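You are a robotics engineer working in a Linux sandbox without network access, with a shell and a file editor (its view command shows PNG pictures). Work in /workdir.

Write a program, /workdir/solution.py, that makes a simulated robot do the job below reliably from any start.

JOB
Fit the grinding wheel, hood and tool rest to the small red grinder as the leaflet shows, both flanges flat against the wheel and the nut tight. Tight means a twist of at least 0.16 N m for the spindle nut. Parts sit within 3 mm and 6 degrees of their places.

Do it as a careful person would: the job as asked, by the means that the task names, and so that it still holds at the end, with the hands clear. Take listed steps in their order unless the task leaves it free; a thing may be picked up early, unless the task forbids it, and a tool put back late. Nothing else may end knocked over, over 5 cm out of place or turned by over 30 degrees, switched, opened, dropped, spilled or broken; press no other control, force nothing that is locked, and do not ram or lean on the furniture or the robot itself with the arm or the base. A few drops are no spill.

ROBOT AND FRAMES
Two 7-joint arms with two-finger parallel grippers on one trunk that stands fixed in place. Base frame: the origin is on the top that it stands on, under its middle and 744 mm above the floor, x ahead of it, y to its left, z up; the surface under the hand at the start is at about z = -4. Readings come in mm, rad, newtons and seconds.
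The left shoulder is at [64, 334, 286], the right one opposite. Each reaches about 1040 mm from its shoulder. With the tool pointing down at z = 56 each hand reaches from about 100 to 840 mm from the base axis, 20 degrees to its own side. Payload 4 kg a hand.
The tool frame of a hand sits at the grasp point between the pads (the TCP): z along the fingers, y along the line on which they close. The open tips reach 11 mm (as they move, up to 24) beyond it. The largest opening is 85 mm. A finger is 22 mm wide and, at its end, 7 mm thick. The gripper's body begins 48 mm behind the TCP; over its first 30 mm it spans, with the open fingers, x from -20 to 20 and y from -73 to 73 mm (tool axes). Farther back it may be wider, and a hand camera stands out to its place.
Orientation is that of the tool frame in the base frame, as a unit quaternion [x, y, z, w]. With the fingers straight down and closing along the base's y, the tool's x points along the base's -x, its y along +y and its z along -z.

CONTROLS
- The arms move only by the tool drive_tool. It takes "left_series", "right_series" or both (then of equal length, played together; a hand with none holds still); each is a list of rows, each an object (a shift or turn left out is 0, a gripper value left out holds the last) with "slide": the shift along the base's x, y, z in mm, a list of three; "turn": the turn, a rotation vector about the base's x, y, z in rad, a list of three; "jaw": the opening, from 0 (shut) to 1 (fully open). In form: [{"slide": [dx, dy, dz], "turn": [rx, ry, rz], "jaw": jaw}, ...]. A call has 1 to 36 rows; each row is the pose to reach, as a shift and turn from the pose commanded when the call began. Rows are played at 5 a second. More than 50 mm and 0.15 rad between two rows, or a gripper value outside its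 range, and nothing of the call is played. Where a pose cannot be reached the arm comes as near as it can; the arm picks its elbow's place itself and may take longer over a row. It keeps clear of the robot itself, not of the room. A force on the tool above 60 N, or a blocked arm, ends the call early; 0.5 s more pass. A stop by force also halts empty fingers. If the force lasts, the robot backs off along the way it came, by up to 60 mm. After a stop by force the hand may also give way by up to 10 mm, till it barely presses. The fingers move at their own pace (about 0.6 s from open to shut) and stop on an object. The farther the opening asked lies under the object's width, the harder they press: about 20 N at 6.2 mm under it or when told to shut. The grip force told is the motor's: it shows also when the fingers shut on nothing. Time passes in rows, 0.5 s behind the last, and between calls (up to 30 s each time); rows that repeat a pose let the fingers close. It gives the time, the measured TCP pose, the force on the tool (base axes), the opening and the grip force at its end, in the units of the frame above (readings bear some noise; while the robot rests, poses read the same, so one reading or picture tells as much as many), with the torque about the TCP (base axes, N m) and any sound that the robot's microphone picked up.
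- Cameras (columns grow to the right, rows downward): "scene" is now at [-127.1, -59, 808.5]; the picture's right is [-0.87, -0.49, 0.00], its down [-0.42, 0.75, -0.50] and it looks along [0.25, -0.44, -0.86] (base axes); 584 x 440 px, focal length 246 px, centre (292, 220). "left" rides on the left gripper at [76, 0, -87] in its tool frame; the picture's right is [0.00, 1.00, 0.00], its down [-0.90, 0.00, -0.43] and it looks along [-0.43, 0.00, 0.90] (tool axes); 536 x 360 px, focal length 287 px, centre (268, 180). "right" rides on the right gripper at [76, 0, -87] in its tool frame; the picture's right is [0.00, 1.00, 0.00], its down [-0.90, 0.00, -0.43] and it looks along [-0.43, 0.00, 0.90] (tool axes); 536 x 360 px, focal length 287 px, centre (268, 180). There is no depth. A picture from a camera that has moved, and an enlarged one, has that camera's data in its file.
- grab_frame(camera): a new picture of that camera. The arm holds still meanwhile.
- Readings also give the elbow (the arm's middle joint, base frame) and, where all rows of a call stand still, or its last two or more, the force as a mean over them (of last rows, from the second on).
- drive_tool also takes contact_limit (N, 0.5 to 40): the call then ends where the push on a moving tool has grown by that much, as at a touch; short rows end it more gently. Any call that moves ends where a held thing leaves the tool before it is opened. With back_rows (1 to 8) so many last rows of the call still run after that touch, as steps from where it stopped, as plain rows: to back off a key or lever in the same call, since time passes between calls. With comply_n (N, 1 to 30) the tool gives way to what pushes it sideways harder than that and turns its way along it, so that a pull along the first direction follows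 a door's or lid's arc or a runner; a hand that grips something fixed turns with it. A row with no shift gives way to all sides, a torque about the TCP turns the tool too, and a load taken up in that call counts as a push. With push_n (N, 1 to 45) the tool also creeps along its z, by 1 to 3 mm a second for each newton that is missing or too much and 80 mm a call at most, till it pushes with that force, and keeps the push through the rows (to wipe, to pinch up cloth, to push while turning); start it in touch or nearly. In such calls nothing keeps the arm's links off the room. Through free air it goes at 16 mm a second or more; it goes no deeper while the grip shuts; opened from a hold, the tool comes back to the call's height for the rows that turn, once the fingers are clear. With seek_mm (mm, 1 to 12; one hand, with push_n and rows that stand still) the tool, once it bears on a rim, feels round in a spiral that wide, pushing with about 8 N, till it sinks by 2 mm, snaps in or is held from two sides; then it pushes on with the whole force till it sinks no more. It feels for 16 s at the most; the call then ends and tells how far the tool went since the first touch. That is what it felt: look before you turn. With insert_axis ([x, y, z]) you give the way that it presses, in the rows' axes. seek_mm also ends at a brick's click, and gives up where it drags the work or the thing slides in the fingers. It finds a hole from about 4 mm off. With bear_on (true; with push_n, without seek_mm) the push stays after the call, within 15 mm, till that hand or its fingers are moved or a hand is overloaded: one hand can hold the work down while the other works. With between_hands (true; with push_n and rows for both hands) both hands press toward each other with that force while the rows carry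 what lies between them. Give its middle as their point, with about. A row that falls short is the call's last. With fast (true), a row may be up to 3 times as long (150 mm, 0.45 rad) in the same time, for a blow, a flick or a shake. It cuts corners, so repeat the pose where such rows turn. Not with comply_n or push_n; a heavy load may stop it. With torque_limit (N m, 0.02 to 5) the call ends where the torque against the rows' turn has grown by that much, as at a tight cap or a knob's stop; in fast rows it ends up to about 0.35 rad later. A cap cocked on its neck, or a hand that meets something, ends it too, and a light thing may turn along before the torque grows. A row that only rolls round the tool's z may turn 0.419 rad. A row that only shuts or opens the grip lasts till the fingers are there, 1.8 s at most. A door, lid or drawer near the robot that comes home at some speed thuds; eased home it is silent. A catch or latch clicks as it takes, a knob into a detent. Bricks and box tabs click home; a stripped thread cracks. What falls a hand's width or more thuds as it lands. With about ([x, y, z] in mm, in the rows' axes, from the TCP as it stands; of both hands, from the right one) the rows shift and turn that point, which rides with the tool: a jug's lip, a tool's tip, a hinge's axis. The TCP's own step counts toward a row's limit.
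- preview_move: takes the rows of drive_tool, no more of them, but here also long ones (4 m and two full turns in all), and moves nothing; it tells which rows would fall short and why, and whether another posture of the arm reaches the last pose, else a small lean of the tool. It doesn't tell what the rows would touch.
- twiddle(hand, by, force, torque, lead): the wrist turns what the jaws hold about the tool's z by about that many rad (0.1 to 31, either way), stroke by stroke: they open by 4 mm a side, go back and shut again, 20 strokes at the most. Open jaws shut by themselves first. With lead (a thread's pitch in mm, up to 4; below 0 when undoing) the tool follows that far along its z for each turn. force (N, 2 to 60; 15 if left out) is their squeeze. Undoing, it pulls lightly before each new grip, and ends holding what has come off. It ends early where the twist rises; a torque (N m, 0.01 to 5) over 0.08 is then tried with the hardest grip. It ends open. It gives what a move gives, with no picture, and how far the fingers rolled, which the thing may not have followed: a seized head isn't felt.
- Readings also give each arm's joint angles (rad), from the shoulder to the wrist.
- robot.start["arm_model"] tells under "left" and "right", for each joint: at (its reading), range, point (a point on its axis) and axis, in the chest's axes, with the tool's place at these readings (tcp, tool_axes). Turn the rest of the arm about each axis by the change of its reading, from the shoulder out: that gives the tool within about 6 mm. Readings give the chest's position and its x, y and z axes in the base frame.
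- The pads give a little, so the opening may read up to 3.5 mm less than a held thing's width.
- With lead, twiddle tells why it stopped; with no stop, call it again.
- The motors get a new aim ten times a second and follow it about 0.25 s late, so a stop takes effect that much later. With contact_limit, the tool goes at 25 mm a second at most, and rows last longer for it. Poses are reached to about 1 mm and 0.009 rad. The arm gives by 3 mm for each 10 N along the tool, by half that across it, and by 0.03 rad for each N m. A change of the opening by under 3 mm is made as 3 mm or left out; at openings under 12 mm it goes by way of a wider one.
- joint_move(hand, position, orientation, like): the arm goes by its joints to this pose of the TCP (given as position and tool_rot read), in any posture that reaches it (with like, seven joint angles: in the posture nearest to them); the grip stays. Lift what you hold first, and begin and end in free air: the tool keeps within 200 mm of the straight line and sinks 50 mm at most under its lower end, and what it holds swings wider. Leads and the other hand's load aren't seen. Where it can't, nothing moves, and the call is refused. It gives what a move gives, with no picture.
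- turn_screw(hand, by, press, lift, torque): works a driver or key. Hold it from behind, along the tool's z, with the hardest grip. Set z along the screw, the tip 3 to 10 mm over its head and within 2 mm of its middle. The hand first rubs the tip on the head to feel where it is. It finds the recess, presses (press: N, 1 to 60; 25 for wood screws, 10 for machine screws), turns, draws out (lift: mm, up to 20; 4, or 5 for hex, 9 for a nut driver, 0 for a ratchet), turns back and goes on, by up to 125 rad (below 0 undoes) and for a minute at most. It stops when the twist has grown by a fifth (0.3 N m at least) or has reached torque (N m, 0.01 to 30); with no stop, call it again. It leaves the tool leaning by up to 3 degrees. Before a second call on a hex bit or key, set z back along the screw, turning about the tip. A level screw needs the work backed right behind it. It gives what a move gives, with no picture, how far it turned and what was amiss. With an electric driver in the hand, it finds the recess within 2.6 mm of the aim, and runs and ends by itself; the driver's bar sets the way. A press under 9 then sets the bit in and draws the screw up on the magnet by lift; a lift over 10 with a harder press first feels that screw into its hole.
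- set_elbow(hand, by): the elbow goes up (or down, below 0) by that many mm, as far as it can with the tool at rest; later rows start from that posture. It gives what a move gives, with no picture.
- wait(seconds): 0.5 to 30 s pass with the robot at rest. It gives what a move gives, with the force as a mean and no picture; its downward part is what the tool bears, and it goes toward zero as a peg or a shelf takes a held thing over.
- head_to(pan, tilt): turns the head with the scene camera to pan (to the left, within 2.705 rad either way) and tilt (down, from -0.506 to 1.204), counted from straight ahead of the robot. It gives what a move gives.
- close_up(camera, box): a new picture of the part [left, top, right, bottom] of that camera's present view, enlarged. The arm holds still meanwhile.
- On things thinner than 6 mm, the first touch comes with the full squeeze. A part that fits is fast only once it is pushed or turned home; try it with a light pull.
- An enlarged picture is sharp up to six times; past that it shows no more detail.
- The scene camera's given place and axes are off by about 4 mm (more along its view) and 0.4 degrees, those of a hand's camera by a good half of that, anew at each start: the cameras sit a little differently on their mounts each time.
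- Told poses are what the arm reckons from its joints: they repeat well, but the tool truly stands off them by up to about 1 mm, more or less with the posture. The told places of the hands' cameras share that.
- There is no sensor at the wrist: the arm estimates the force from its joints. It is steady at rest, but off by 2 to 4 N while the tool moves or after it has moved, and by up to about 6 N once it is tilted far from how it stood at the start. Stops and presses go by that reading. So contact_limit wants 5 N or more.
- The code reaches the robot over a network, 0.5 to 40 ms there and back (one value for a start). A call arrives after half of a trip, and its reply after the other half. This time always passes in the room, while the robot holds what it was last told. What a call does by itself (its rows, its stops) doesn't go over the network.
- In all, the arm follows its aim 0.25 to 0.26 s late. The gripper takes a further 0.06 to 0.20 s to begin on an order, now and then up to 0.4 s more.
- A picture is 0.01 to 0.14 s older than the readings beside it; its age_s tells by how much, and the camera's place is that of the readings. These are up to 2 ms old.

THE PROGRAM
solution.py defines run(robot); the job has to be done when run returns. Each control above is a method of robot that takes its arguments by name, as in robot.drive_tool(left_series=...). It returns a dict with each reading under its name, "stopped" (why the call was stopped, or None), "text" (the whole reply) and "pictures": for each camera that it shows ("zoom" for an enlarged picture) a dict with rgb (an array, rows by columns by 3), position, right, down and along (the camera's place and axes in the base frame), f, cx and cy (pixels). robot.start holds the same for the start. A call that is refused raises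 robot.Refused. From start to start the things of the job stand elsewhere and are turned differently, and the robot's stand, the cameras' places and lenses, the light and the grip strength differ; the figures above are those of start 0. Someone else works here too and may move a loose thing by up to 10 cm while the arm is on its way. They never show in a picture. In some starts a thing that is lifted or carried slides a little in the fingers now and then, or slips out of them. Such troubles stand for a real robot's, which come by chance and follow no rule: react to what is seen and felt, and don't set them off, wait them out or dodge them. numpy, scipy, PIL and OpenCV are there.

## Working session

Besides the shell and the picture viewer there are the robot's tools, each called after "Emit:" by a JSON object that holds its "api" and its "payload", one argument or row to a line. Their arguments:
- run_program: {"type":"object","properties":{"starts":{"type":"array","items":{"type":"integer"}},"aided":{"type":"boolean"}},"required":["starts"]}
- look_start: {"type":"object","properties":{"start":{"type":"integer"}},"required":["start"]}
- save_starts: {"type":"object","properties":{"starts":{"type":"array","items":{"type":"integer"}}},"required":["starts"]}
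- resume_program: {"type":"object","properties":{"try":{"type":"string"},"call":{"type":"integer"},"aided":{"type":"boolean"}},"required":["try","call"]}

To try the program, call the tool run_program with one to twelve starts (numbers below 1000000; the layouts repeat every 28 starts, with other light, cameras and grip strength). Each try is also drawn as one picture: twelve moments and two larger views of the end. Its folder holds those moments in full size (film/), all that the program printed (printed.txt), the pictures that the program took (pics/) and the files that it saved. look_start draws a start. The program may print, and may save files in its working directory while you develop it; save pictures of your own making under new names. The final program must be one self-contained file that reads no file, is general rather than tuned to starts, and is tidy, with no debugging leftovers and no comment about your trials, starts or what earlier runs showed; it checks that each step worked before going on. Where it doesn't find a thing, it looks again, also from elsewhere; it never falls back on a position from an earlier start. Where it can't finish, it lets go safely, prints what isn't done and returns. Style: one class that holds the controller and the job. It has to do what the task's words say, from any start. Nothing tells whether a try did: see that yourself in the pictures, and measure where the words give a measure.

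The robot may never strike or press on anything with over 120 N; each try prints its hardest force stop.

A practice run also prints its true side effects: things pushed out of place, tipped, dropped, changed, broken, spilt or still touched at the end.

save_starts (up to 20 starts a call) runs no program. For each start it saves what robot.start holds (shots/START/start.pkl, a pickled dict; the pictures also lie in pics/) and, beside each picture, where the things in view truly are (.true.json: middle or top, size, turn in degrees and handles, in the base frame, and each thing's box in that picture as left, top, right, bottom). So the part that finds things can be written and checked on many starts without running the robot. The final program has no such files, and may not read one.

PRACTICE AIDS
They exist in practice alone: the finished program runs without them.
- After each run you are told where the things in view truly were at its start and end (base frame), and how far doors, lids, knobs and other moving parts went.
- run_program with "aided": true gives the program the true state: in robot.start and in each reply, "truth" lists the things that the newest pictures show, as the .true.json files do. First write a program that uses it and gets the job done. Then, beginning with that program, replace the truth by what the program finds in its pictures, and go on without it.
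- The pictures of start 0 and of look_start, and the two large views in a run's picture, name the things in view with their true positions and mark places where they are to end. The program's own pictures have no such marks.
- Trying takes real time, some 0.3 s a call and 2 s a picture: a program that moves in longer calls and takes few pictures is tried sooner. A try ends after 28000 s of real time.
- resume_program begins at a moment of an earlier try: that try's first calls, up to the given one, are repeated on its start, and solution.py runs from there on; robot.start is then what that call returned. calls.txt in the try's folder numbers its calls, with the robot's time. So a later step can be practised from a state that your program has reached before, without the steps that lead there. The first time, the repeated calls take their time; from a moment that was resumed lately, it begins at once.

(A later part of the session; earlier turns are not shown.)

```bash
cd /workdir && sed -n 1,330p src/g_job.py
```

```text
# ---------------------------------------------------------------- the job

COARSE, FINE = (5, 3, 2, 1.2, 0.7, 0.4), (2, 1.3, 0.8, 0.5, 0.3, 0.15)
IMPOSSIBLE, REGRASP, GENTLE, TIGHT = 9, 3, 14, 0.16
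READY = shift(360, 0, 120) @ DOWN
Held = collections.namedtuple("Held", "name pose width")


class Trouble(Exception):
    """A step did not work."""


class Stuck(Trouble):
    """The arm does not get where it should."""


class Lost(Trouble):
    """A thing is nowhere to be found."""


MISHAPS = (Trouble, ValueError)  # the latter comes from pictures that nothing can be made of


class Fitter:
    """Drives the robot, keeps track of where things are, and does the job."""

    def __init__(self, robot):
        self.robot, self.state = robot, robot.start
        self.hand, self.parked, self.held = HANDS[0], set(), None
        self.aim = {hand: self.tool(hand) for hand in HANDS}
        self.shoulder = {hand: np.array([*robot.start["arm_model"][hand]["point"][0][:2], 0])
                         + robot.start["chest position"] for hand in HANDS}
        self.home = {hand: polar(self.shoulder[hand], self.aim[hand], 0)[0] for hand in HANDS}
        self.lens = {hand: inverse(self.aim[hand]) @ view_of(robot.start["pictures"][hand])["camera"]
                     for hand in HANDS}
        self.mount = {camera: np.eye(4) for camera in (*HANDS, "scene")}
        self.size, self.bench, self.racked = 1.0, -4.0, list(STACK)
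        self.things = {"bench": (BENCH, shift(z=self.bench)), "trunk": (TRUNK, np.eye(4))}
        self.open_room, self.bare, self.blocked = np.zeros(len(COMPASS)), [], []
        for hand in HANDS:
            self.things[hand] = (COLUMN, shift(*self.shoulder[hand][:2]) @ turn(-np.pi / 2 * Y))
            self.note_open([self.shoulder[hand], self.aim[hand][:3, 3], -200 * X])

    # ------------------------------------------------------------ moving

    def call(self, control, **arguments):
        try:
            reply = getattr(self.robot, control)(**arguments)
        except self.robot.Refused as refusal:
            raise Stuck(f"{control} was refused: {refusal}") from refusal
        if "right_position" in reply:
            self.state = reply
        return reply

    def tool(self, hand=None):
        hand = hand or self.hand
        return pose_of(self.state[hand + "_position"], Rotation.from_quat(self.state[hand + "_tool_rot"]).as_matrix())

    def reading(self, name):
        return np.array(self.state[f"{self.hand}_{name}"])

    def lag(self):
        """The shift and turn by which the tool stands off its aim."""
        return difference(self.aim[self.hand], self.tool())

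    def play(self, poses, opening=None, **feeling):
        """Drives the working hand through the poses. Only a move that feels its way may end early."""
        jaw = {} if opening is None else {"jaw": float(min(opening / FULL_OPENING, 1))}
        for first in range(0, len(poses), 36):
            steps = [difference(self.aim[self.hand], pose) for pose in poses[first:first + 36]]
            rows = [{"slide": slide.tolist(), "turn": spin.tolist(), **jaw} for slide, spin in steps]
            stopped = self.call("drive_tool", **{self.hand + "_series": rows}, **feeling)["stopped"]
            self.aim[self.hand] = self.tool() if stopped else nudged(self.aim[self.hand], *steps[-1])
            if self.held and abs(self.reading("gripper_width") - self.held.width) > 1.5:
                self.held = self.held._replace(width=self.reading("gripper_width"))
                raise Trouble(f"the {self.held.name} has slipped")
            if stopped and not feeling:
                raise Stuck(stopped)
            if stopped:
                return

    def move(self, goal, step=40, **options):
        """Drives the working hand to the goal in a straight line, by so many mm a row."""
        start = self.aim[self.hand]
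        slide, spin = difference(start, goal)
        count = int(max(np.linalg.norm(slide), 290 * np.linalg.norm(spin)) / step) + 1
        self.play([nudged(start, slide * k / count, spin * k / count) for k in range(1, count + 1)], **options)

    def slide(self, way, **options):
        self.move(nudged(self.aim[self.hand], way), **options)

    def jaw(self, opening):
        self.play([self.aim[self.hand]], opening)

    def by_joints(self, goal, joints):
        stopped = self.call("joint_move", hand=self.hand, position=goal[:3, 3].tolist(),
                            orientation=Rotation.from_matrix(goal[:3, :3]).as_quat().tolist(),
                            like=(joints * JOINT_SIGNS[self.hand]).tolist())["stopped"]
        self.aim[self.hand] = self.tool() if stopped else goal
        if stopped:
            raise Stuck(stopped)

    def posture(self, course):
        """Joint angles for the first pose of a course, with the upper arm not rolled over."""
        joints = strain(self.shoulder[self.hand], np.array([course]))[1][0]
        if abs(joints[2]) > np.pi / 2:
            joints[:3] = wrap(joints[0] + np.pi), -joints[1], wrap(joints[2] + np.pi)
        return joints

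    def travel(self, course, opening=None):
        """Takes the working hand up, round its shoulder and down to the first pose of a course."""
        shoulder, goal, joints = self.shoulder[self.hand], course[0], self.posture(course)
        last_joint = self.reading("joint angles")[6] * JOINT_SIGNS[self.hand][6]
        ends = [(self.aim[self.hand], last_joint), (goal, joints[6])]

        def arc(level, hump, sag, sway, count):
            start, end = (polar(shoulder, shift(z=max(level - pose[2, 3], 0)) @ pose, last) for pose, last in ends)
            values = np.linspace(start, end, count)
            values[:, :3] += np.outer(np.sin(np.linspace(0, np.pi, count)), (sway, -sag * values[:, 1].mean(), hump))
            return [from_polar(shoulder, row) for row in values]

        shapes = np.array([(level, hump, *bow) for level in np.geomspace(55, 480, 14) for hump in (0, 130)
                           for bow in ((0, 0), (0.25, 0), (-0.3, 0), (0, 0.3), (0, -0.3))])
        arcs = np.array([arc(*shape, 14) for shape in shapes])
        crowding = self.crowding(arcs, hand_balls(self.held.width if self.held else FULL_OPENING) + (0, 0, 0, 6, 15))
        if self.held:
            load = carry(self.held.pose, PARTS[self.held.name].model["edge"][::5, :3])
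            crowding += self.crowding(shift(z=-12) @ arcs, np.column_stack([load, np.full((len(load), 2), 6)]))
        stretch = strain(shoulder, arcs.reshape(-1, 1, 4, 4))[0].reshape(len(arcs), -1)
        tightest = crowding.max(1).clip(min(crowding[0, [0, -1]].max(), 1))
        best = np.argmin(tightest + crowding.mean(1) + 0.3 * (stretch.mean(1) + stretch.max(1).clip(1))
                         + np.abs(shapes) @ (0.002, 0.002, 0.2, 0.3))
        step = GENTLE if self.held or tightest[best] > 0.8 else 40
        strides = np.linalg.norm([difference(*pair) for pair in itertools.pairwise(arc(*shapes[best], 21))], axis=2)
        poses = arc(*shapes[best], int(20 * (strides * (1, 300)).max() / step) + 2)
        try:
            self.move(poses[0], step)
            self.play(poses[1:], opening)
            self.arrive(self.posture([poses[-1], *course]))
            self.move(goal, step)
            self.arrive(joints)
        except Stuck:
            self.blocked.append(goal)
            raise

    def arrive(self, joints):
        """Finishes by the joints a move that fell short, unless something is in the way."""
        (slide, spin), force = self.lag(), self.reading("contact_force")
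        if np.linalg.norm(force) > 22:
            self.move(nudged(self.tool(), 30 * unit(force)), GENTLE)
            raise Stuck("something is in the hand's way")
        if np.linalg.norm(slide) > 2.2 or np.linalg.norm(spin) > 0.03:
            self.by_joints(self.aim[self.hand], joints)

    def fold(self, goal, joints):
        """Goes through free air by the joints, or in a straight line where the robot finds no such way."""
        try:
            self.by_joints(goal, joints)
        except Stuck:
            self.move(goal)

    def park(self):
        """Folds the working arm up over its column, on the side where it began."""
        base = shift(*self.shoulder[self.hand]) @ turn(self.home[self.hand] * Z)
        if self.parked or self.aim[self.hand][2, 3] < 300:
            self.travel([base @ READY])
        self.fold(base @ shift(z=UPPER_ARM) @ turn(0.3 * Y) @ shift(z=FOREARM) @ turn(1.8 * Y)
                  @ shift(z=HAND) @ ABOUT_FACE, np.array([self.home[self.hand], 0, 0, 0.3, 0, 1.8, 0]))
        self.parked.add(self.hand)

    def use(self, hand):
        """Makes this hand the working one, with the other out of the way."""
        if hand != self.hand and self.hand not in self.parked:
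            self.park()
        self.hand = hand
        if hand in self.parked:
            ready = shift(*self.shoulder[hand]) @ turn(self.home[hand] * Z) @ READY
            self.fold(ready, self.posture([ready]))
            self.parked.remove(hand)

    # ------------------------------------------------------------ keeping clear

    def note_open(self, points, margin=110):
        """Widens the part of the room that is known to be free of walls."""
        self.open_room = np.maximum(self.open_room, (points @ COMPASS.T).max(0) + margin)

    def beyond(self, points):
        """How far points lie outside the open room."""
        return (points @ COMPASS.T - self.open_room).max(-1)

    def room(self, points, enough=np.inf, skip=()):
        """How far points are from the nearest thing."""
        return functools.reduce(np.minimum, (gaps(*thing, points, enough)
                                             for name, thing in self.things.items() if name not in skip))

    def crowding(self, tools, balls, skip=()):
        """A cost for each tool pose, by how near the balls that it carries come to anything."""
        points = balls[:, :3] @ np.swapaxes(tools[..., :3, :3], -1, -2) + tools[..., None, :3, 3]
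        radii, wanted = balls[:, 3:].T
        large = radii > 0.4 * radii.max()
        beyond = self.beyond(points[..., large, :]) + radii[large]
        return (squeeze(self.room(points, radii + wanted, skip) - radii, wanted).max(-1)
                + (beyond.max(-1).clip(0) / 25) ** 2)

    def effort(self, courses, widths, skip=()):
        """The cost of each course for each hand, with the fingers at these openings."""
        courses = np.array(courses)
        balls = np.unique(np.vstack([hand_balls(width) for width in widths]), axis=0)
        crowding = self.crowding(courses, balls, skip).max(1)
        for pose in self.blocked:
            crowding += 3 * np.exp(-(((courses - pose) / (0.4, 0.4, 0.4, 40)) ** 2).sum((2, 3))).max(1)
        return np.array([strain(self.shoulder[hand], courses)[0] + crowding for hand in HANDS])

    def choose(self, costs):
        """Takes up the hand with the cheapest option, and returns that option's number."""
        costs = costs + [[0.4 * (hand in self.parked)] for hand in HANDS]
        side, option = np.unravel_index(costs.argmin(), costs.shape)
        if costs[side, option] > IMPOSSIBLE:
            raise Trouble("neither hand gets there")
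        self.use(HANDS[side])
        return option

    # ------------------------------------------------------------ looking

    def picture(self, camera=None, box=None):
        camera = camera or self.hand
        screens = [thing for name, thing in self.things.items() if name not in ("bench", "trunk")]
        if camera in HANDS:
            screens += [self.things["trunk"], (fingers(self.state[camera + "_gripper_width"]), self.tool(camera))]
        if box is None:
            picture = self.call("grab_frame", camera=camera)["pictures"][camera]
        else:
            picture = self.call("close_up", camera=camera, box=box)["pictures"]["zoom"]
        return dict(view_of(picture, self.mount[camera], screens), source=camera)

    def blank_view(self):
        """The working hand's camera as it stands now, for choosing a close-up without a new picture."""
        return dict(view_of(self.robot.start["pictures"][self.hand]), source=self.hand,
                    camera=self.tool() @ self.lens[self.hand] @ self.mount[self.hand])

    def enlarge(self, view, points, margin):
        """A close-up, from where the view was taken, of these points and margin mm round them."""
        frame = np.array(view["rgb"].shape[1::-1])
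        pixels = project(view, points)
        margin *= view["f"] / np.linalg.norm(np.mean(points, 0) - view["camera"][:3, 3])
        low, high = (pixels.min(0) - margin).clip(0, frame), (pixels.max(0) + margin).clip(0, frame)
        extent = frame * np.clip(((high - low) / frame).max(), 0.2, 1)
        corner = ((low + high - extent) / 2).clip(0, frame - extent)
        return self.picture(view["source"], [int(edge) for edge in (*corner, *(corner + extent))])

    def calibrate(self):
        """Finds how the working hand's camera sits on its mount, from where it sees the fingers."""
        shots = []
        for opening, box in ((30, [148, 160, 388, 320]), (FULL_OPENING, None)):
            self.jaw(opening)
            view = dict(self.picture(box=box), screens=())
            shots.append((view, fingers(float(self.reading("gripper_width"))), self.tool()))

        def mount(values):
            return shift(*values[:3]) @ turn_about(110 * Z, values[3:])

        def attempt(guess):
            values, counts = fit(lambda trial: [(dict(view, camera=view["camera"] @ guess @ mount(trial)), *rest)
                                                for view, *rest in shots], (3, 3, 4, 0.002, 0.002, 0.004), (3, *FINE))
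            return share(counts), guess @ mount(values)

        guesses = [shift(z=along) for along in (-4, 4)]
        self.mount[self.hand] = self.mount[self.hand] @ best_of(map(attempt, guesses))[1]

    def look_at(self, points, distance, earlier=(), lowest=0):
        """Brings a hand camera to where it sees the points, away from the earlier views if it can."""
        target = np.mean(points, 0)
        ways = [(0, 0)] + list(itertools.product((0.3, 0.6), np.arange(8) * np.pi / 4))
        cameras = np.array([shift(*target) @ turn(bearing * Z) @ turn(tilt * Y) @ shift(z=distance)
                            @ turn(spin * Z) @ DOWN @ turn(-0.08 * X)
                            for tilt, bearing in ways for spin in np.arange(12) * np.pi / 6])
        eyes, tools = cameras[:, :3, 3], cameras @ inverse(self.lens[self.hand])
        unseen = np.repeat([np.any([hidden(model, carry(inverse(pose), points), carry(inverse(pose), eye))
                                    for model, pose in self.things.values()], 0).mean() for eye in eyes[::12]], 12)
        costs = self.effort(tools[:, None], [FULL_OPENING]) + 3 * unseen + 3 * (1 - unit(eyes - target)[:, 2])
        costs += 1 + tools[:, 2, 2] + ((lowest - tools[:, 2, 3]).clip(0) / 15) ** 2
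        costs += [0.1 * np.linalg.norm(tools[:, :3, 0] - self.aim[hand][:3, 0], axis=1) for hand in HANDS]
        for view in earlier:
            costs += 2 * np.exp(8 * (unit(eyes - target) @ unit(view["camera"][:3, 3] - target) - 1))
        self.travel([tools[self.choose(costs)]], FULL_OPENING)
        view = self.picture()
        self.bare.append(bare_places(view, self.bench))
        return view

    def views_of(self, places, distance):
        """Yields views of the bench at these places, as far as a hand gets there."""
        views = []
        for place in places:
            centre = np.array([*place[:2], self.bench + 30])
            try:
                views.append(self.look_at(circle(centre, distance / 4), distance, views, self.bench + distance - 110))
            except Trouble:
                continue
            yield views[-1], centre

    def members(self, name):
        if name == "rack":
            return [(RACK, ALONE)] + [(PARTS[part].model, in_rack(part)) for part in self.racked]
        return [({"grinder": GRINDER, "leaflet": LEAFLET}.get(name) or PARTS[name].model, ALONE)]

    def spot(self, name, view, centre, radius):
        """Searches a view for a thing that stands upright, and checks the likely places in close-ups.
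        Returns the poses that hold, each after its score, the best first."""
        lifts, degrees, slack = {
            "grinder": ([shift(z=SPINDLE_HEIGHT) @ shift(x=75)], range(0, 360, 5), 6),
            "leaflet": ([sized(0.94), ALONE, sized(1.06)], range(-150, -29, 4), 8),
            "rack": ([ALONE], range(0, 360, 4), 5)}[name]
        stances = [shift(z=self.bench) @ turn(np.radians(angle) * Z) @ sized(self.size) @ lift
                   for angle in degrees for lift in lifts]
        members, spread = self.members(name), (5, 5, 3 * (name == "leaflet"), 0, 0, 0.1, 0.03 * (name != "rack"))
        view = dict(view, screens=[screen for screen in view["screens"] if screen[0] is not members[0][0]])
        guesses, found = search(view, members, stances, self.bench, slack, centre, radius), []
        for score, pose in guesses:
            if score > max(0.25, 0.7 * guesses[0][0]):
                pose = refine([view], members, pose, spread, (1.5 * slack, slack, *COARSE[1:4]))[1]
                zoom = self.enlarge(view, carry(pose, members[0][0]["edge"][:, :3]), 20)
                confirmed, pose = refine([zoom], members, pose, spread, COARSE[1:])
                confirmed -= ((size_of(pose) - 1) / 0.2) ** 4
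                if confirmed > 0.4 + 0.15 * (name == "leaflet"):
                    found.append((confirmed + 0.5 * score, pose))
        return ranked(found)

    def note(self, name, pose):
        """Records where a thing is, and with it the things that go with it."""
        model = self.members(name)[0][0]
```

```bash
cd /workdir && cat src/b_shape.py; ls runs/041_start32/pics; tail -12 runs/041_start32/log.txt | cut -c1-200
```

```text
# ---------------------------------------------------------------- edge models
# A model is made of pieces: "edge" rows are points with their tangents, "flank" rows lie on
# a surface round the x axis, "paint" rows are points whose colour differs from the bench's by
# one of the tints, a "solid" is a convex body that hides things and stands in the way, and
# "corner" rows bound the solids.

TINTS = {"red": (3.3, -3.3, 0), "green": (-3.3, 3.3, 0), "grey": (-4, 0, 4), "yellow": (0, 4, -4),
         "pale": (0.8, 0.8, 0.8)}
HUES = {"red": (0.65, 0.06), "green": (-0.1, 0.8), "grey": (0.03, 0), "yellow": (0.55, 0.28), "pale": (0.05, 0)}
COATS = [*TINTS, "printed"]


def line(start, end, step):
    start, end = np.array(start, float), np.array(end, float)
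    count = max(1, int(np.linalg.norm(end - start) / step + 0.43))
    points = start + np.outer((np.arange(count) + 0.5) / count, end - start)
    return [("edge", np.hstack([points, np.tile(unit(end - start), (count, 1))]))]


def loop(corners, step):
    return [piece for a, b in zip(corners, corners[1:] + corners[:1]) for piece in line(a, b, step)]


def oblong(x, y, z, half_x, half_y, step):
    return loop([(x + i * half_x, y + j * half_y, z) for i, j in ((1, 1), (-1, 1), (-1, -1), (1, -1))], step)


def paint(coat, *coordinates):
    return [("paint", np.array(list(itertools.product(*coordinates, [COATS.index(coat)])), float))]


def ring(x, radius, step, span=(0, 2 * np.pi)):
    count = max(8, int(radius * (span[1] - span[0]) / step))
    angle = span[0] + (np.arange(count) + 0.5) / count * (span[1] - span[0])
    cos, sin, zero = np.cos(angle), np.sin(angle), np.zeros(count)
    return [("edge", np.stack([zero + x, radius * cos, radius * sin, zero, -sin, cos], 1))]


def block(low, high):
    planes = np.column_stack([np.vstack([-np.eye(3), np.eye(3)]), np.r_[np.negative(low), high]])
    return [("solid", planes), ("corner", np.array([low, high]))]


def box(low, high, step):
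    pieces = block(low, high)
    for corner in itertools.product((0, 1), repeat=3):
        for axis in np.flatnonzero(np.array(corner) == 0):
            start = np.where(corner, high, low).astype(float)
            pieces += line(start, start + np.eye(3)[axis] * (high[axis] - low[axis]), step)
    return pieces


def drum(x0, r0, x1, r1):
    angle = np.arange(24) * np.pi / 12
    slope, radius = (r1 - r0) / (x1 - x0), max(r0, r1)
    sides = np.stack([np.full(24, -slope), np.cos(angle), np.sin(angle),
                      np.full(24, r0 - slope * x0 - 0.009 * radius)], 1) / np.hypot(1, slope)
    return [("solid", np.vstack([sides, [-1, 0, 0, -x0], [1, 0, 0, x1]])),
            ("corner", np.array([(x0, -radius, -radius), (x1, radius, radius)]))]


def cone(x0, r0, x1, r1, step):
    count = max(1, int(np.hypot(x1 - x0, r1 - r0) / step + 0.43))
    rows = [(x0 + t * (x1 - x0), r0 + t * (r1 - r0), (r1 - r0) / (x1 - x0), side)
            for t in (np.arange(count) + 0.5) / count for side in (-1, 1)]
    return [("flank", np.array(rows))] + drum(x0, r0, x1, r1)


def disc(x0, x1, radius, step):
    return cone(x0, radius, x1, radius, step) + ring(x0, radius, step) + ring(x1, radius, step)


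def model_of(pieces):
    def rows(kind, width):
        return np.vstack([np.zeros((0, width))] + [data for name, data in pieces if name == kind])
    corners = np.vstack([rows("corner", 3), rows("edge", 6)[:, :3]])
    return {"edge": rows("edge", 6), "flank": rows("flank", 4), "paint": rows("paint", 4),
            "solid": [data for name, data in pieces if name == "solid"],
            "middle": (corners.min(0) + corners.max(0)) / 2, "half": np.ptp(corners, axis=0) / 2}


def gaps(model, pose, points, enough=np.inf):
    """How far points in the base frame are, at least, from the model's solids; roughly where it is enough."""
    local, size = carry(inverse(pose), points), size_of(pose)
    apart = functools.reduce(np.maximum, np.moveaxis(np.abs(local - model["middle"]) - model["half"], -1, 0))
    near = apart * size < enough
    local = local[near].T
    apart[near] = np.maximum(apart[near], np.min([(planes[:, :3] @ local - planes[:, 3:]).max(0)
                                                  for planes in model["solid"]], 0))
    return apart * size


def hidden(model, points, eye):
    """Which points the model's solids hide from the eye, all in the model's frame."""
    covered = np.zeros(len(points), bool)
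    for planes in model["solid"]:
        out = points @ planes[:, :3].T - planes[:, 3] + 0.05
        rate = (eye - points) @ planes[:, :3].T
        cross = -out / np.where(np.abs(rate) < 1e-9, 1e-9, rate)
        enter = np.where(rate <= -1e-9, cross, 0).max(1).clip(0)
        covered |= enter < np.where(rate > -1e-9, cross, 1).min(1).clip(None, 1)
    return covered


def outline(model, eye):
    """Points and tangents of the edges that the eye sees, in the model's frame."""
    x, radius, slope, side = model["flank"].T
    cos = (radius + slope * (eye[0] - x)) / max(np.hypot(eye[1], eye[2]), 1e-6)
    angle = np.arctan2(eye[2], eye[1]) + side * np.arccos(cos.clip(-1, 1))
    flank = np.stack([x, radius * np.cos(angle), radius * np.sin(angle),
                      np.ones_like(x), slope * np.cos(angle), slope * np.sin(angle)], 1)
    rows = np.vstack([model["edge"], flank[np.abs(cos) < 0.98]])
    rows = rows[~hidden(model, rows[:, :3], eye)]
    return rows[:, :3], rows[:, 3:]


000_left.json
000_left.png
000_right.json
000_right.png
000_scene.json
000_scene.png
002_zoom.json
002_zoom.png
004_right.json
004_right.png
008_zoom.json
008_zoom.png
010_left.json
010_left.png
014_scene.json
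014_scene.png
015_zoom.json
015_zoom.png
016_zoom.json
016_zoom.png
017_zoom.json
017_zoom.png
018_zoom.json
018_zoom.png
019_zoom.json
019_zoom.png
021_scene.json
021_scene.png
022_zoom.json
022_zoom.png
023_zoom.json
023_zoom.png
024_zoom.json
024_zoom.png
031_left.json
031_left.png
032_zoom.json
032_zoom.png
037_left.json
037_left.png
038_zoom.json
038_zoom.png
039_zoom.json
039_zoom.png
040_zoom.json
040_zoom.png
041_zoom.json
041_zoom.png
042_zoom.json
042_zoom.png
044_scene.json
044_scene.png
  33    41   fit 20 spot_leaflet share 0.38 108 [519.7  91.5  -8.5] y-84.4 t0.0 k0.959 f318 
  33    41   fit 21 spot_leaflet share 0.73 78 [565.1 131.2  -8.4] y-81.7 t0.0 k0.981 f286 
  34    41   fit 22 spot_leaflet share 0.71 78 [565.2 131.3  -8.4] y-81.7 t0.0 k0.981 f303 
  34    41   fit 23 spot_leaflet share 0.75 81 [528.5  67.   -8.9] y-81.9 t0.0 k1.093 f286 
  35    41   fit 24 spot_leaflet share 0.73 81 [528.5  67.2  -8.9] y-82.0 t0.0 k1.093 f295 
  35    41   fit 25 spot_leaflet share 0.50 94 [527.4  34.1  -8.5] y-81.2 t0.0 k0.975 f286 
  36    41   fit 26 spot_leaflet share 0.57 94 [527.2  33.8  -8.5] y-81.2 t0.0 k0.974 f362 
  36    41   fit 27 spot_leaflet share 0.73 69 [587.9 -14.2  -8. ] y-81.1 t0.0 k0.988 f286 
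  37    41   fit 28 spot_leaflet share 0.77 69 [588.2 -13.7  -8. ] y-81.1 t0.0 k0.990 f411 
  37    41 note leaflet 0 [521.8  70.4  -5.5] y-81.5 t0.0 k1.084 ERR [-5.2  3.4 -3.8] true [527.0, 67.0, 142.0] yaw -81.0 tilt 0
  37    41 note leaflet 0 [588.2 -13.7  -8. ] y-81.1 t0.0 k0.990 ERR [ 61.2 -80.7 -18.8] true [527.0, 67.0, 142.0] yaw -81.0 tilt 0
  37    41 cpu 7
```

```bash
cd /workdir && sed -n 330,470p src/g_job.py; grep -n leaflet src/g_job.py
```

```text
        model = self.members(name)[0][0]
        self.things[name] = (model, pose)
        self.note_open(carry(pose, model["edge"][:, :3]), 110 if upright(pose) and name not in STACK else 15)
        if name == "rack":
            self.things.update({part: (PARTS[part].model, pose @ in_rack(part)) for part in self.racked})
        if name == "hood" and upright(pose) and pose[2, 3] < self.bench + 80:
            socket = carry(pose, (0, SOCKET_Y, -45))
            self.things["holder"] = (HOLDER, shift(*socket[:2], self.bench) @ turn(heading(pose) * Z)
                                     @ sized(self.size) @ shift(x=50))
        if name == "grinder":
            self.size = size_of(pose)
            self.bench = pose[2, 3] - SPINDLE_HEIGHT * self.size
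            self.things["bench"] = (BENCH, shift(z=self.bench))

    def find(self, name, places):
        """Looks for the grinder or the rack round each of the places in turn."""
        for view, centre in self.views_of(places, 440):
            for _, pose in self.spot(name, view, centre, 330):
                return self.note(name, pose)
        raise Lost(f"the {name} is not to be found")

    def close_look(self, name, view, rough):
        """Fits a part in a close-up; it lies near the first of the rough poses, but any way round.
        Returns the best pose's resemblance, the close-up and the likely poses."""
        model, members = PARTS[name].model, self.members(name)
        middle, span = carry(rough[0], model["middle"]), np.linalg.norm(model["half"])
        zoom = dict(self.enlarge(view, [middle], 1.1 * span + 15), screens=())

        def fitted(guess, lean, blur):
            pose = refine([zoom], members, guess, (5, 5, 10, lean, lean, 0.2, 0), np.geomspace(blur, 0.25, 7))[1]
            return evidence(support(zoom, model, pose)), pose

        fits = []
        for tumbled in (False, True):
            stances = [shift(z=middle[2]) @ turn(angle * Z) @ attitude @ sized(self.size) @ shift(*-model["middle"])
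                       for attitude in attitudes(name, tumbled) for angle in np.arange(16) * np.pi / 8]
            found = search(zoom, members, stances, middle[2], span / 12, middle, 0.4 * span + 8, keep=8)
            fits += [fitted(guess, 0.2 * tumbled, span / 12) for guess in rough[:3] + [pose for _, pose in found]]
        for rocking in (0.25, 0.12):
            fits += [fitted(turn_about(carry(pose, model["middle"]), lean) @ pose, 0.2, span / 25)
                     for _, pose in distinct(fits, 2) for lean in circle(0, rocking)[::2]]
        poses = [pose for _, pose in distinct(fits, 6)]
        return resemblance(zoom, model, poses[0]), zoom, poses

    def second_look(self, name, zoom, poses):
        """Checks the poses from a close-up from another side. Returns the best one's resemblance, and it."""
        model = PARTS[name].model
        view = self.look_at(carry(poses[0], model["edge"][::7, :3]), 200 + np.linalg.norm(model["half"]), [zoom])
        _, other, more = self.close_look(name, view, poses)
        both, eyes = [zoom, other], np.array([zoom["camera"][:3, 3], other["camera"][:3, 3]])
        rays = np.array([carry(pose, model["middle"]) for pose in (poses[0], more[0])]) - eyes
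        crossing = eyes[0] + rays[0] * np.linalg.lstsq(rays.T, eyes[1] - eyes[0], rcond=None)[0][0]
        moved = [nudged(pose, crossing - carry(pose, model["middle"])) for pose in poses + more]
        best = best_of(triangulate(both, model, pose) for pose in poses[:2] + more[:2] + moved)
        if name == "tool rest" and upright(best[2]):  # it cannot stand with a slight lean
            erect = shift(*best[2][:3, 3]) @ turn(heading(best[2]) * Z) @ sized(self.size)
            best = triangulate(both, model, erect, 1e-7)
        return best[1:]

    def locate(self, name, places, likely=()):
        """Looks for a part round each of the places in turn, and measures it from two sides."""
        model, members = PARTS[name].model, self.members(name)
        span = np.linalg.norm(model["half"])
        distance, tried = min(12 * span + 30, 440), np.zeros((0, 3))
        stances = [shift(z=self.bench + 5) @ turn(angle * Z) @ sized(self.size) @ standing(model, attitude)
                   for attitude in attitudes(name) for angle in np.arange(0, 2 * np.pi, 2 / np.sqrt(span))]
        for view, centre in self.views_of(places, distance):
            found = search(view, members, stances, self.bench, 0.43 * np.sqrt(span), centre, 0.75 * distance, 60)
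            guesses, looks = [*likely, *(pose for score, pose in found if score > 0.65 * found[0][0])], []
            while guesses and len(looks) < 6:
                middles = np.array([carry(pose, model["middle"]) for pose in guesses])
                near = np.linalg.norm(middles - middles[0], axis=1) < 0.6 * span
                if (np.linalg.norm(tried - middles[0], axis=1) < 0.6 * span).sum() < 3:
                    looks.append(self.close_look(name, view, list(itertools.compress(guesses, near))))
                    tried = np.vstack([tried, middles[0]])
                guesses = list(itertools.compress(guesses, ~near))
            for confirmed, zoom, poses in ranked(looks)[:3]:
                with contextlib.suppress(Trouble):
                    if confirmed > 0.55:
                        confirmed, pose = self.second_look(name, zoom, poses)
                        if confirmed > 0.63:
                            return self.note(name, pose)
        raise Lost(f"the {name} is not to be found")

    def head_views(self):
        """Yields views of the bench from the head, each with the place that it looks at."""
        for swing in (0.7, 0):
            self.call("head_to", pan=0.7 * self.robot.start["head pan, tilt"][0] + swing, tilt=0.75)
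            view = self.picture("scene")
            yield view, on_level(view, view["centre"], 150)

    def find_leaflets(self, views, radius):
        """Keeps the arms clear, from now on, of every place where these views show a leaflet."""
        found = [entry for view, centre in views for entry in self.spot("leaflet", view, centre, radius)]
        for _, pose in distinct(found, 3, 300, np.inf):
            self.things[f"leaflet at {pose[:2, 3].round()}"] = (LEAFLET, pose)
            self.note_open(carry(pose, [(-130, 0, 0), (130, 0, 0)]))

    def measure_grinder(self):
        """Measures the grinder's place and the kit's size from three sides, and its height by touch."""
        views = []
        for _ in range(3):
            pose = self.things["grinder"][1]
            views.append(self.look_at(carry(pose, WORKPLACE), 250, views[::2]))
            views.append(self.enlarge(views[-1], carry(pose, [(-30, 0, 0), (SPINDLE_END, 0, 0)]), 30))
            confirmed, pose = refine(views, [(GRINDER, ALONE)], pose, (3, 3, 2, 0, 0, 0.03, 0.02), (3, *FINE))
            self.note("grinder", pose)
        if confirmed < 0.35:
            raise Trouble("the grinder does not look as it should")
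        pose = nudged(pose, self.feel_spindle() * Z)
        self.note("grinder", refine(views, [(GRINDER, ALONE)], pose, (3, 3, 0, 0, 0, 0.03, 0.02), FINE)[1])

    def feel_spindle(self):
        """Touches the spindle with shut fingers, and tells how much higher it is than it seemed."""
        top = self.at_grinder(40, 0, SPINDLE_RADIUS)
        tools = [top @ turn(angle * Z) @ DOWN @ shift(z=-tip_reach(0)) for angle in np.arange(8) * np.pi / 4]
        courses = [tool @ APPROACH[1:] for tool in tools]
        above, touching = course = courses[self.choose(self.effort(shift(z=5) @ courses, [0]))]
        self.travel(course, 0)
        self.move(nudged(touching, 7 * Z))
        self.slide(-18 * Z, step=2, contact_limit=6)
        rise = self.tool()[2, 3] - touching[2, 3]
        self.move(above)
        if abs(rise) > 6:
            raise Trouble("the spindle is not where it seemed to be")
        return rise

    def at_grinder(self, x=0.0, y=0.0, z=0.0):
        """The pose of a place on the grinder that is given at the kit's nominal size."""
        return rigid(self.things["grinder"][1] @ shift(x, y, z))

    def round_grinder(self, side):
        """Places to look at, first those on this side along the spindle."""
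        return [self.at_grinder(side * x - 40, y)[:3, 3]
                for x, y in ((310, 20), (310, 20), (-310, 20), (560, 0), (0, 200), (0, -200), (-560, 0), (310, 20))]

    def prepare(self):
        """Measures the hands' cameras and folds the arms out of the way."""
        for self.hand in HANDS:
            self.calibrate()
            self.parked.clear()
304:        return [({"grinder": GRINDER, "leaflet": LEAFLET}.get(name) or PARTS[name].model, ALONE)]
311:            "leaflet": ([sized(0.94), ALONE, sized(1.06)], range(-150, -29, 4), 8),
315:        members, spread = self.members(name), (5, 5, 3 * (name == "leaflet"), 0, 0, 0.1, 0.03 * (name != "rack"))
324:                if confirmed > 0.4 + 0.15 * (name == "leaflet"):
421:    def find_leaflets(self, views, radius):
422:        """Keeps the arms clear, from now on, of every place where these views show a leaflet."""
423:        found = [entry for view, centre in views for entry in self.spot("leaflet", view, centre, radius)]
425:            self.things[f"leaflet at {pose[:2, 3].round()}"] = (LEAFLET, pose)
478:        self.find_leaflets(self.head_views(), 520)
482:                self.find_leaflets(self.views_of([self.at_grinder(30, 150)[:3, 3]], 480), 260)
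```

```bash
cd /workdir && sed -n 470,890p src/g_job.py
```

```text
            self.parked.clear()
            self.park()
        self.parked.update(HANDS)

    def survey(self):
        """Finds the things of the job, beginning where the head looked at the start."""
        head = view_of(self.robot.start["pictures"]["scene"])
        gaze = on_level(head, head["centre"], self.bench)
        self.find_leaflets(self.head_views(), 520)
        for _ in range(3):
            try:
                self.find("grinder", [gaze, gaze] + [(300, y) for y in (0, -400, 400, -650, 650)])
                self.find_leaflets(self.views_of([self.at_grinder(30, 150)[:3, 3]], 480), 260)
                self.measure_grinder()
                self.locate("hood", self.round_grinder(-1))
                self.locate("tool rest", [self.things["hood"][1][:3, 3], *self.round_grinder(-1)])
                return self.find("rack", self.round_grinder(1))
            except MISHAPS as trouble:
                print(trouble)
        raise Trouble("the kit is not all there")

    # ------------------------------------------------------------ planning

    def way_in(self, name):
        """A part's seat, the direction from which it comes, and how far out it meets its spindle or socket."""
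        part = PARTS[name]
        seat = self.at_grinder(*part.seat)
        if name not in STACK:
            return seat, Z, PEG_DEPTH * self.size
        return seat, seat[:3, 0], (SPINDLE_END - part.faces[0] - part.seat[0]) * self.size

    def round_spindle(self, angle):
        return self.at_grinder() @ turn(angle * X) @ inverse(self.at_grinder())

    def on_spindle(self, pose):
        x, y, z = carry(inverse(self.things["grinder"][1]), pose[:3, 3])
        return x < SPINDLE_END + 1 and np.hypot(y, z) < 8

    def stages(self, name):
        """How a part is moved off its seat where its way in begins, and where it ends."""
        _, way, gate = self.way_in(name)
        start = shift(*(gate + (14 if name in STACK else 25)) * way)
        if name != "nut":
            return np.array([start, ALONE])
        end = shift(*(THREAD_START - PARTS[name].seat[0]) * self.size * way)
        return np.array([start, end, self.round_spindle(-0.6) @ end])

    def ease(self, name, poses, ways, before=ALONE[None], after=ALONE[None]):
        """The cost of a course of the tool, by hand, by pose of the part and by grasp."""
        courses = before @ poses[:, None, None] @ np.array([way.tool for way in ways])[:, None] @ after
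        slant, widths = 1 + courses[..., 2, 2], np.array([way.width for way in ways])
        costs = np.full((len(HANDS), len(poses), len(ways)), np.inf)
        for width in set(widths):
            some = (slant.max(-1) < 0.75) & (widths == width)
            if some.any():
                costs[:, some] = self.effort(courses[some], (width, width + PLAY), [name])
        return np.where(costs < IMPOSSIBLE, costs + 3 * slant.mean(-1), np.inf)

    def resting_poses(self, name, near):
        """Poses in which a part can be left on bare places of the bench."""
        model, bare = PARTS[name].model, np.vstack(self.bare)
        if not len(bare):
            raise Trouble("the bench has no bare place")
        places = bare[:, :3] * (1, 1, 0) + self.bench * Z
        free = np.minimum(bare[:, 3], self.room(places + 10 * Z, skip=("bench", name)))
        costs = (squeeze(free - 0.7 * model["half"].max(), 80) + (self.beyond(places) / 150 + 2).clip(0) ** 2
                 + np.linalg.norm([places - near, places - self.at_grinder()[:3, 3]], axis=2).sum(0) / 600)
        poses = []
        for _ in range(5):
            place = places[costs.argmin()]
            costs = costs + 2 * (np.linalg.norm(places - place, axis=1) < 100)
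            poses += [shift(*place) @ turn(angle * Z) @ rigid(sized(self.size) @ standing(model, attitude))
                      for attitude in attitudes(name)[:{"hood": 3, "tool rest": 5}.get(name, 1)]
                      for angle in np.arange(8) * np.pi / 4]
        return np.array(poses)

    def plan(self, name):
        """The easiest way to take a part to its seat, or else to a pose from which it can get there."""
        ways, starts = grasps(name, self.size), likenesses(name, self.things[name][1])
        goals = np.array([self.way_in(name)[0] @ turn(roll * X) for roll in (ROLLS if name in STACK else [0])])
        own = np.add.outer([0.4 * (hand in self.parked) for hand in HANDS], [way.cost for way in ways])[:, None]
        take = self.ease(name, starts, ways, after=APPROACH) + own
        put = self.ease(name, goals, ways, before=self.stages(name))
        costs = take.min(1, keepdims=True) + put
        final = np.isfinite(costs).any()
        if not final:
            goals = self.resting_poses(name, starts[0, :3, 3])
            between = np.hstack([self.ease(name, some, ways, after=APPROACH[::2]) for some in np.split(goals, 10)])
            onward = put.min(1, keepdims=True)
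            for _ in range(3):
                remaining = (between + own + onward).min((0, 2))[:, None] + REGRASP
                onward = np.minimum(onward, (between + remaining).min(1, keepdims=True))
            costs = take.min(1, keepdims=True) + between + remaining
        side, goal, way = np.unravel_index(costs.argmin(), costs.shape)
        if np.isinf(costs.min()):
            raise Trouble(f"neither hand can take the {name} to its place")
        return Plan(HANDS[side], ways[way], starts[take[side, :, way].argmin()], goals[goal], final)

    # ------------------------------------------------------------ taking and leaving a part

    def sight(self, name, pose, spread, axes=np.eye(3)):
        """Looks closely at a part that should be near this pose, and returns its pose."""
        model, pose = PARTS[name].model, rigid(pose) @ sized(self.size)
        zoom = self.enlarge(self.blank_view(), carry(pose, model["edge"][:, :3]), 14)
        confirmed, pose = best_of(refine([zoom], [(model, ALONE)], pose, spread, blurs, axes)
                                  for blurs in ((3, *FINE), FINE[2:]))
        if confirmed < 0.4:
            raise Trouble(f"the {name} is not where it should be")
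        self.things[name] = (model, pose)
        return pose

    def take(self, name, plan):
        """Goes to a part, looks at it on the way down, grips it and lifts it clear."""
        self.use(plan.hand)
        pose, grasp = plan.start, plan.grasp
        self.travel(pose @ grasp.tool @ APPROACH, FULL_OPENING)
        spread = (3, 3, 0, 0, 0, 0.04, 0.004) if name in self.racked else (2, 2, 0.2, 0.005, 0.005, 0.04, 0)
        for _ in range(2):
            pose = self.sight(name, pose, spread)
            self.move(rigid(pose) @ grasp.tool @ APPROACH[1], opening=grasp.width + PLAY)
        goal = rigid(pose) @ grasp.tool
        self.move(goal, contact_limit=8)
        if np.linalg.norm(difference(self.tool(), goal)[0]) > 2.5:
            self.blocked.append(goal)
            raise Trouble(f"the fingers do not get round the {name}")
        self.jaw(0)
        width = self.reading("gripper_width")
        if abs(width - grasp.width) > min(4, 0.7 * grasp.width):
            raise Trouble(f"the fingers missed the {name}")
        held = inverse(self.tool()) @ pose
        self.held = Held(name, shift(y=inverse(grasp.tool)[1, 3] - held[1, 3]) @ held, width)
        self.forget(name)
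        if self.on_spindle(pose) and name in STACK:
            self.slide(difference(pose, self.stages(name)[0] @ self.way_in(name)[0])[0], step=4)
        else:
            self.slide(32 * (unit(pose[:3, 2]) if name == "hood" and upright(pose) else Z), step=8)

    def forget(self, name):
        """Strikes a part off the map, and returns its last pose."""
        self.racked = [part for part in self.racked if part != name]
        return self.things.pop(name)[1]

    def set_down(self, goal):
        """Brings the held part to a pose on the bench."""
        tool = goal @ inverse(rigid(self.held.pose))
        self.travel([shift(z=30) @ tool, tool])
        self.move(shift(z=-1.5) @ tool, step=2, contact_limit=7)

    def let_go(self):
        """Opens the fingers a little and draws the hand back along them."""
        if self.held:
            self.things[self.held.name] = (PARTS[self.held.name].model, self.tool() @ self.held.pose)
            self.held = None
        self.move(self.tool())
        self.jaw(self.reading("gripper_width") + PLAY)
        self.move(self.aim[self.hand] @ APPROACH[1], step=10)

    def free_hand(self):
        """Leaves what the hand still holds where it cannot fall, and draws the hand back."""
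        for _ in range(3):
            try:
                if self.held and self.reading("gripper_width") > 1 and not (
                        self.held.name in STACK and self.on_spindle(self.tool() @ self.held.pose)):
                    name, pose, width = self.held
                    goals = self.resting_poses(name, self.tool()[:3, 3])
                    costs = self.ease(name, goals, [Grasp(inverse(rigid(pose)), float(width), 0)], after=APPROACH)
                    self.set_down(goals[costs[HANDS.index(self.hand)].argmin()])
                return self.let_go()
            except Trouble as trouble:
                print(trouble)

    # ------------------------------------------------------------ fitting a part

    def measure_held(self):
        """Measures, in the same pictures, how the part has slid or swung in the fingers and where the grinder is."""
        name, tool = self.held.name, self.tool()
        model, guess = PARTS[name].model, tool @ self.held.pose
        wide = self.picture()
        views = [wide, self.enlarge(wide, carry(guess, model["edge"][:, :3]), 20)]
        pads = tool @ shift(z=tip_reach(self.held.width) - 7) @ turn(np.arctan2(-tool[2, 0], -tool[2, 2]) * Y)

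        def slipped(slip, swing, give=1, flip=ALONE):
            spread = (0.04 + abs(swing), 0.3, 0.03 + 2 * give, 0.007, 0.0005 + 0.05 * give, 0.003, 0.005)
            start, local = pads @ shift(z=slip) @ turn(swing * Y), inverse(pads) @ guess @ flip
            confirmed, moved = refine(views[1:], [(model, local)], start, spread, FINE, pads[:3, :3])
            placed, doubt = rigid(moved) @ local, 0.15 + 0.003 * slip + 0.1 * (abs(swing) + (flip is ABOUT_FACE))
            return confirmed + resemblance(views[1], model, placed) - give * doubt, placed

        swings = [0] if name in STACK else (0, -0.12, 0.12)
        best = best_of([slipped(0, 0, give=0), slipped(0, 0, flip=ABOUT_FACE)]
                       + [slipped(slip, swing) for slip in range(0, 28, 4) for swing in swings])
        if best[0] < 1.2:
            swings = np.linspace(-1.5, 1.5, 16)
            best = best_of([best] + [slipped(slip, swing) for slip in (0, 6, 12) for swing in swings])
        confirmed, pose = best
        if confirmed < 0.6:
            raise Trouble(f"the {name} does not show in the fingers")
        self.held = self.held._replace(pose=inverse(tool) @ pose)
        if np.linalg.norm(difference(guess, pose)[1]) > 0.3:
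            raise Trouble(f"the {name} is the wrong way round in the fingers")
        for view in views:
            view["screens"].append((model, pose))
        self.remeasure_grinder(views)

    def remeasure_grinder(self, views):
        confirmed, pose = refine(views, [(GRINDER, ALONE)], self.things["grinder"][1],
                                 (0.5, 0.5, 0, 0, 0, 0.001, 0), FINE)
        if confirmed > 0.3:
            self.things["grinder"] = (GRINDER, pose)

    def short_of(self, home, way):
        """How far the tool stands from a pose, along the way back from it."""
        return difference(home, self.tool())[0] @ way

    def push_home(self, home, way, margin, guided=np.inf):
        """Pushes the held part on, and lets the hand feel round where it catches within the guided stretch.
        Tells whether it got within margin of home."""
        for _ in range(5):
            self.slide((margin - 3 - self.short_of(home, way)) * way, step=2, contact_limit=9)
            self.move(nudged(self.tool(), -5 * way), step=2)
            if self.short_of(home, way) > margin and self.lag()[0] @ way > 2.2:
                if self.short_of(home, way) > guided:
                    break
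                self.play([self.tool()] * 5, push_n=10, seek_mm=5, insert_axis=(-way).tolist())
            if self.short_of(home, way) < margin:
                return self.short_of(home, way) > -8
        return False

    def ease_on_wheel(self, home, way):
        """The wheel would tip in the fingers under a push, so it is tried lightly on the bush, place by place."""
        meeting = PARTS["wheel"].width * self.size
        for across, up, _ in (0 * Z, *circle(0, 1.6)[1::3], *circle(0, 3)[::2]):
            end = nudged(home, across * np.cross(way, Z) + up * Z)
            self.move(nudged(end, (meeting + 3) * way), step=3)
            self.move(nudged(end, (meeting - 6) * way), step=2)
            if self.lag()[0] @ way < 2.4:
                self.move(nudged(self.tool(), -(self.short_of(home, way) + 1) * way), step=2)
                if self.short_of(home, way) < 4.5:
                    return True
        return False

    def start_thread(self, way):
        """Turns the nut onto the thread, and tells by a light pull whether it has taken."""
        self.slide(-3.5 * way, step=2)
        self.play([self.round_spindle(-0.12 * k) @ self.aim[self.hand] for k in range(1, 6)])
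        self.move(nudged(self.tool(), 5 * way), step=2)
        return self.lag()[0] @ way < -2.5

    def insert(self, name, goal):
        """Brings the held part to its seat."""
        rolled = inverse(self.way_in(name)[0]) @ goal
        self.travel(self.stages(name) @ goal @ inverse(rigid(self.held.pose)))
        for aside in (0, 0, 0) if name in STACK else (0, *circle(0, 3.5)[1::3], *circle(0, 7)[::2]):
            self.measure_held()
            seat, way, gate = self.way_in(name)
            home = nudged(seat, aside) @ rolled @ inverse(rigid(self.held.pose))
            self.move(nudged(home, (gate + 4) * way), GENTLE)
            if name == "wheel":
                done = self.ease_on_wheel(home, way)
            elif name == "nut":
                done = self.push_home(home, way, gate - 4.5) and self.start_thread(way)
            else:
                done = self.push_home(home, way, 3, np.inf if name in STACK else gate / 2)
            if done:
                return
            self.slide((gate + 10 - self.short_of(home, way)) * way, step=4)
        self.blocked.append(home)
        raise Trouble(f"the {name} does not go to its seat")

    def off_seat(self, name):
        """How far, in mm and rad, a part stood from its seat when it was last seen."""
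        seat, middle = self.way_in(name)[0], shift(*self.size * PARTS[name].model["middle"])
        offsets = np.linalg.norm([difference(seat @ middle, pose @ middle)
                                  for pose in likenesses(name, self.things[name][1])], axis=2)
        return offsets[offsets[:, 1].argmin()]

    def seated(self, name):
        """A ring may stand out as long as the outer flange is still to push it home; the hood has play."""
        distance, angle = self.off_seat(name)
        return distance < (11 if name in STACK[:-2] else 6 if name == "hood" else 4.5) and angle < 0.105

    def inspect(self, name):
        """Looks at a part that should be on its seat, and tells how far off it is."""
        seat, way, _ = self.way_in(name)
        if name in STACK:
            guess = nudged(seat, difference(seat, self.things[name][1])[0] @ way * way)
            spread = (1, 0.2, 0.1, 0, 0.01, 0.01, 0)
        else:
            guess, spread = seat, (0.3, 0.5, 0.5, 0.01, 0.002, 0.01, 0) if name == "hood" else (1, 1, 0, 0, 0, 0.02, 0)
        self.sight(name, guess, spread, seat[:3, :3])
        return self.off_seat(name)[0]

    # ------------------------------------------------------------ tightening the nut

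    def twist(self):
        """The torque on the tool about the spindle, in N m."""
        spindle = self.at_grinder()
        lever = (self.tool()[:3, 3] - spindle[:3, 3]) / 1000
        return spindle[:3, 0] @ (self.reading("torque") + np.cross(lever, self.reading("contact_force")))

    def reach_nut(self):
        """Puts the open fingers round the nut, and returns the poses of a stroke that turns it."""
        seat, width = self.way_in("nut")[0], PARTS["nut"].width * self.size
        options = [(shift(x=out) @ turn(lean * Y) @ side @ DOWN @ shift(z=over - tip_reach(width)),
                    np.linspace(middle + sweep / 2, middle - sweep / 2, int(sweep / 0.14) + 2),
                    out / 10 + 2 * lean ** 2 + 0.5 * (side is ABOUT_FACE) - sweep + middle ** 2 - over / 20)
                   for out, over in ((4, 8), (8, 8)) for lean in (0, 0.2, 0.4) for side in (ALONE, ABOUT_FACE)
                   for sweep in (1.2, 0.8, 0.5) for middle in (0, -0.3, 0.3, -0.6, 0.6)]
        courses = [[seat @ turn(rolls[0] * X) @ tool @ APPROACH[1],
                    *(seat @ turn(roll * X) @ tool for roll in (rolls[0], rolls.mean(), rolls[-1]))]
                   for tool, rolls, _ in options]
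        choice = self.choose(self.effort(courses, (width, width + PLAY), ["nut"]) + [cost for *_, cost in options])
        tool, rolls, _ = options[choice]
        self.travel(courses[choice], FULL_OPENING)
        self.remeasure_grinder([self.picture()])
        stroke = [self.way_in("nut")[0] @ turn(roll * X) @ tool for roll in rolls]
        self.move(stroke[0], GENTLE, opening=width + PLAY)
        return stroke

    def turn_nut(self, stroke, push):
        """Grips, turns, opens and goes back. Returns the twist that the grip bore at the stroke's end."""
        self.jaw(0)
        self.play([nudged(pose, -push * self.way_in("nut")[1]) for pose in stroke[1:]])
        loaded = self.twist()
        self.jaw(PARTS["nut"].width * self.size + PLAY)
        twist = loaded - self.twist()
        self.play(stroke[-2::-1])
        return twist

    def tighten(self):
        """Turns the nut down till it is seen to go no farther, and the twist is over what is asked."""
        stroke = self.reach_nut()
        gap, stalled = self.inspect("nut"), []
        while len(stalled) < 5:
            rows, twists = 0, []
            while rows < 22:
                part = stroke[:4 + len(twists)] if gap < 3 and (stalled or max(twists, default=0) > 0.25) else stroke
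                twists.append(self.turn_nut(part, 1 if gap < 6 else 3))
                rows += len(part) - 1
            before = self.things["nut"][1]
            gap = self.inspect("nut")
            advance = difference(self.things["nut"][1], before)[0] @ self.way_in("nut")[1]
            stalled = [] if advance > 0.35 else [*stalled, twists]
            if len(stalled) > 1 and gap < 3 and np.sort(np.hstack(stalled))[-2] > 1.25 * TIGHT:
                break
        else:
            if gap > 3:
                raise Trouble("the nut does not run down the thread")
            print("the nut turns no farther in the hardest grip, but its twist reads low")
        self.move(self.aim[self.hand] @ APPROACH[1], step=10)

    # ------------------------------------------------------------ the whole job

    def recover(self, name):
        """Empties the hand and looks for a part afresh, outward from where it last was."""
        self.free_hand()
        if self.held:
            raise Trouble(f"the {name} cannot be put down")
        if name in self.racked:
            with contextlib.suppress(Lost):
                self.find("rack", [self.things["rack"][1][:3, 3]])
        last = self.forget(name)
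        middle = carry(last, PARTS[name].model["middle"])
        try:
            self.locate(name, [middle, middle, *circle(middle, 170)[::4], *circle(middle, 360)[::2], middle], [last])
        finally:
            self.things.setdefault(name, (PARTS[name].model, last))

    def advance(self, name):
        """Takes a part one step toward its seat. Tells whether it is fitted then."""
        if not (self.on_spindle(self.things[name][1]) if name == "nut" else self.seated(name)):
            plan = self.plan(name)
            self.take(name, plan)
            if not plan.final:
                self.set_down(plan.goal)
                self.let_go()
                return False
            self.insert(name, plan.goal)
            self.let_go()
        if name == "nut":
            self.tighten()
        self.jaw(FULL_OPENING)
        self.inspect(name)
        if not self.seated(name):
            raise Trouble(f"the {name} is off its seat")
        self.note(name, self.way_in(name)[0] @ sized(self.size))
        return True

    def fit_part(self, name):
        amiss = False
        for _ in range(24):
            try:
                if amiss:
                    self.recover(name)
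                amiss = False
                if self.advance(name):
                    return
            except Lost:
                raise
            except MISHAPS as trouble:
                print(trouble)
                amiss = True
        raise Trouble(f"the {name} cannot be fitted")

    def work(self):
        left = list(PARTS)
        try:
            self.prepare()
            self.survey()
            while left:
                self.fit_part(left[0])
                left.pop(0)
            self.look_at(carry(self.things["grinder"][1], WORKPLACE), 300)
            self.fit_part("hood")  # it sits loose, and may have been touched since
        except MISHAPS as trouble:
            print(f"{trouble}; not fitted: {', '.join(left) or 'nothing'}")
            self.free_hand()


def run(robot):
    Fitter(robot).work()
```

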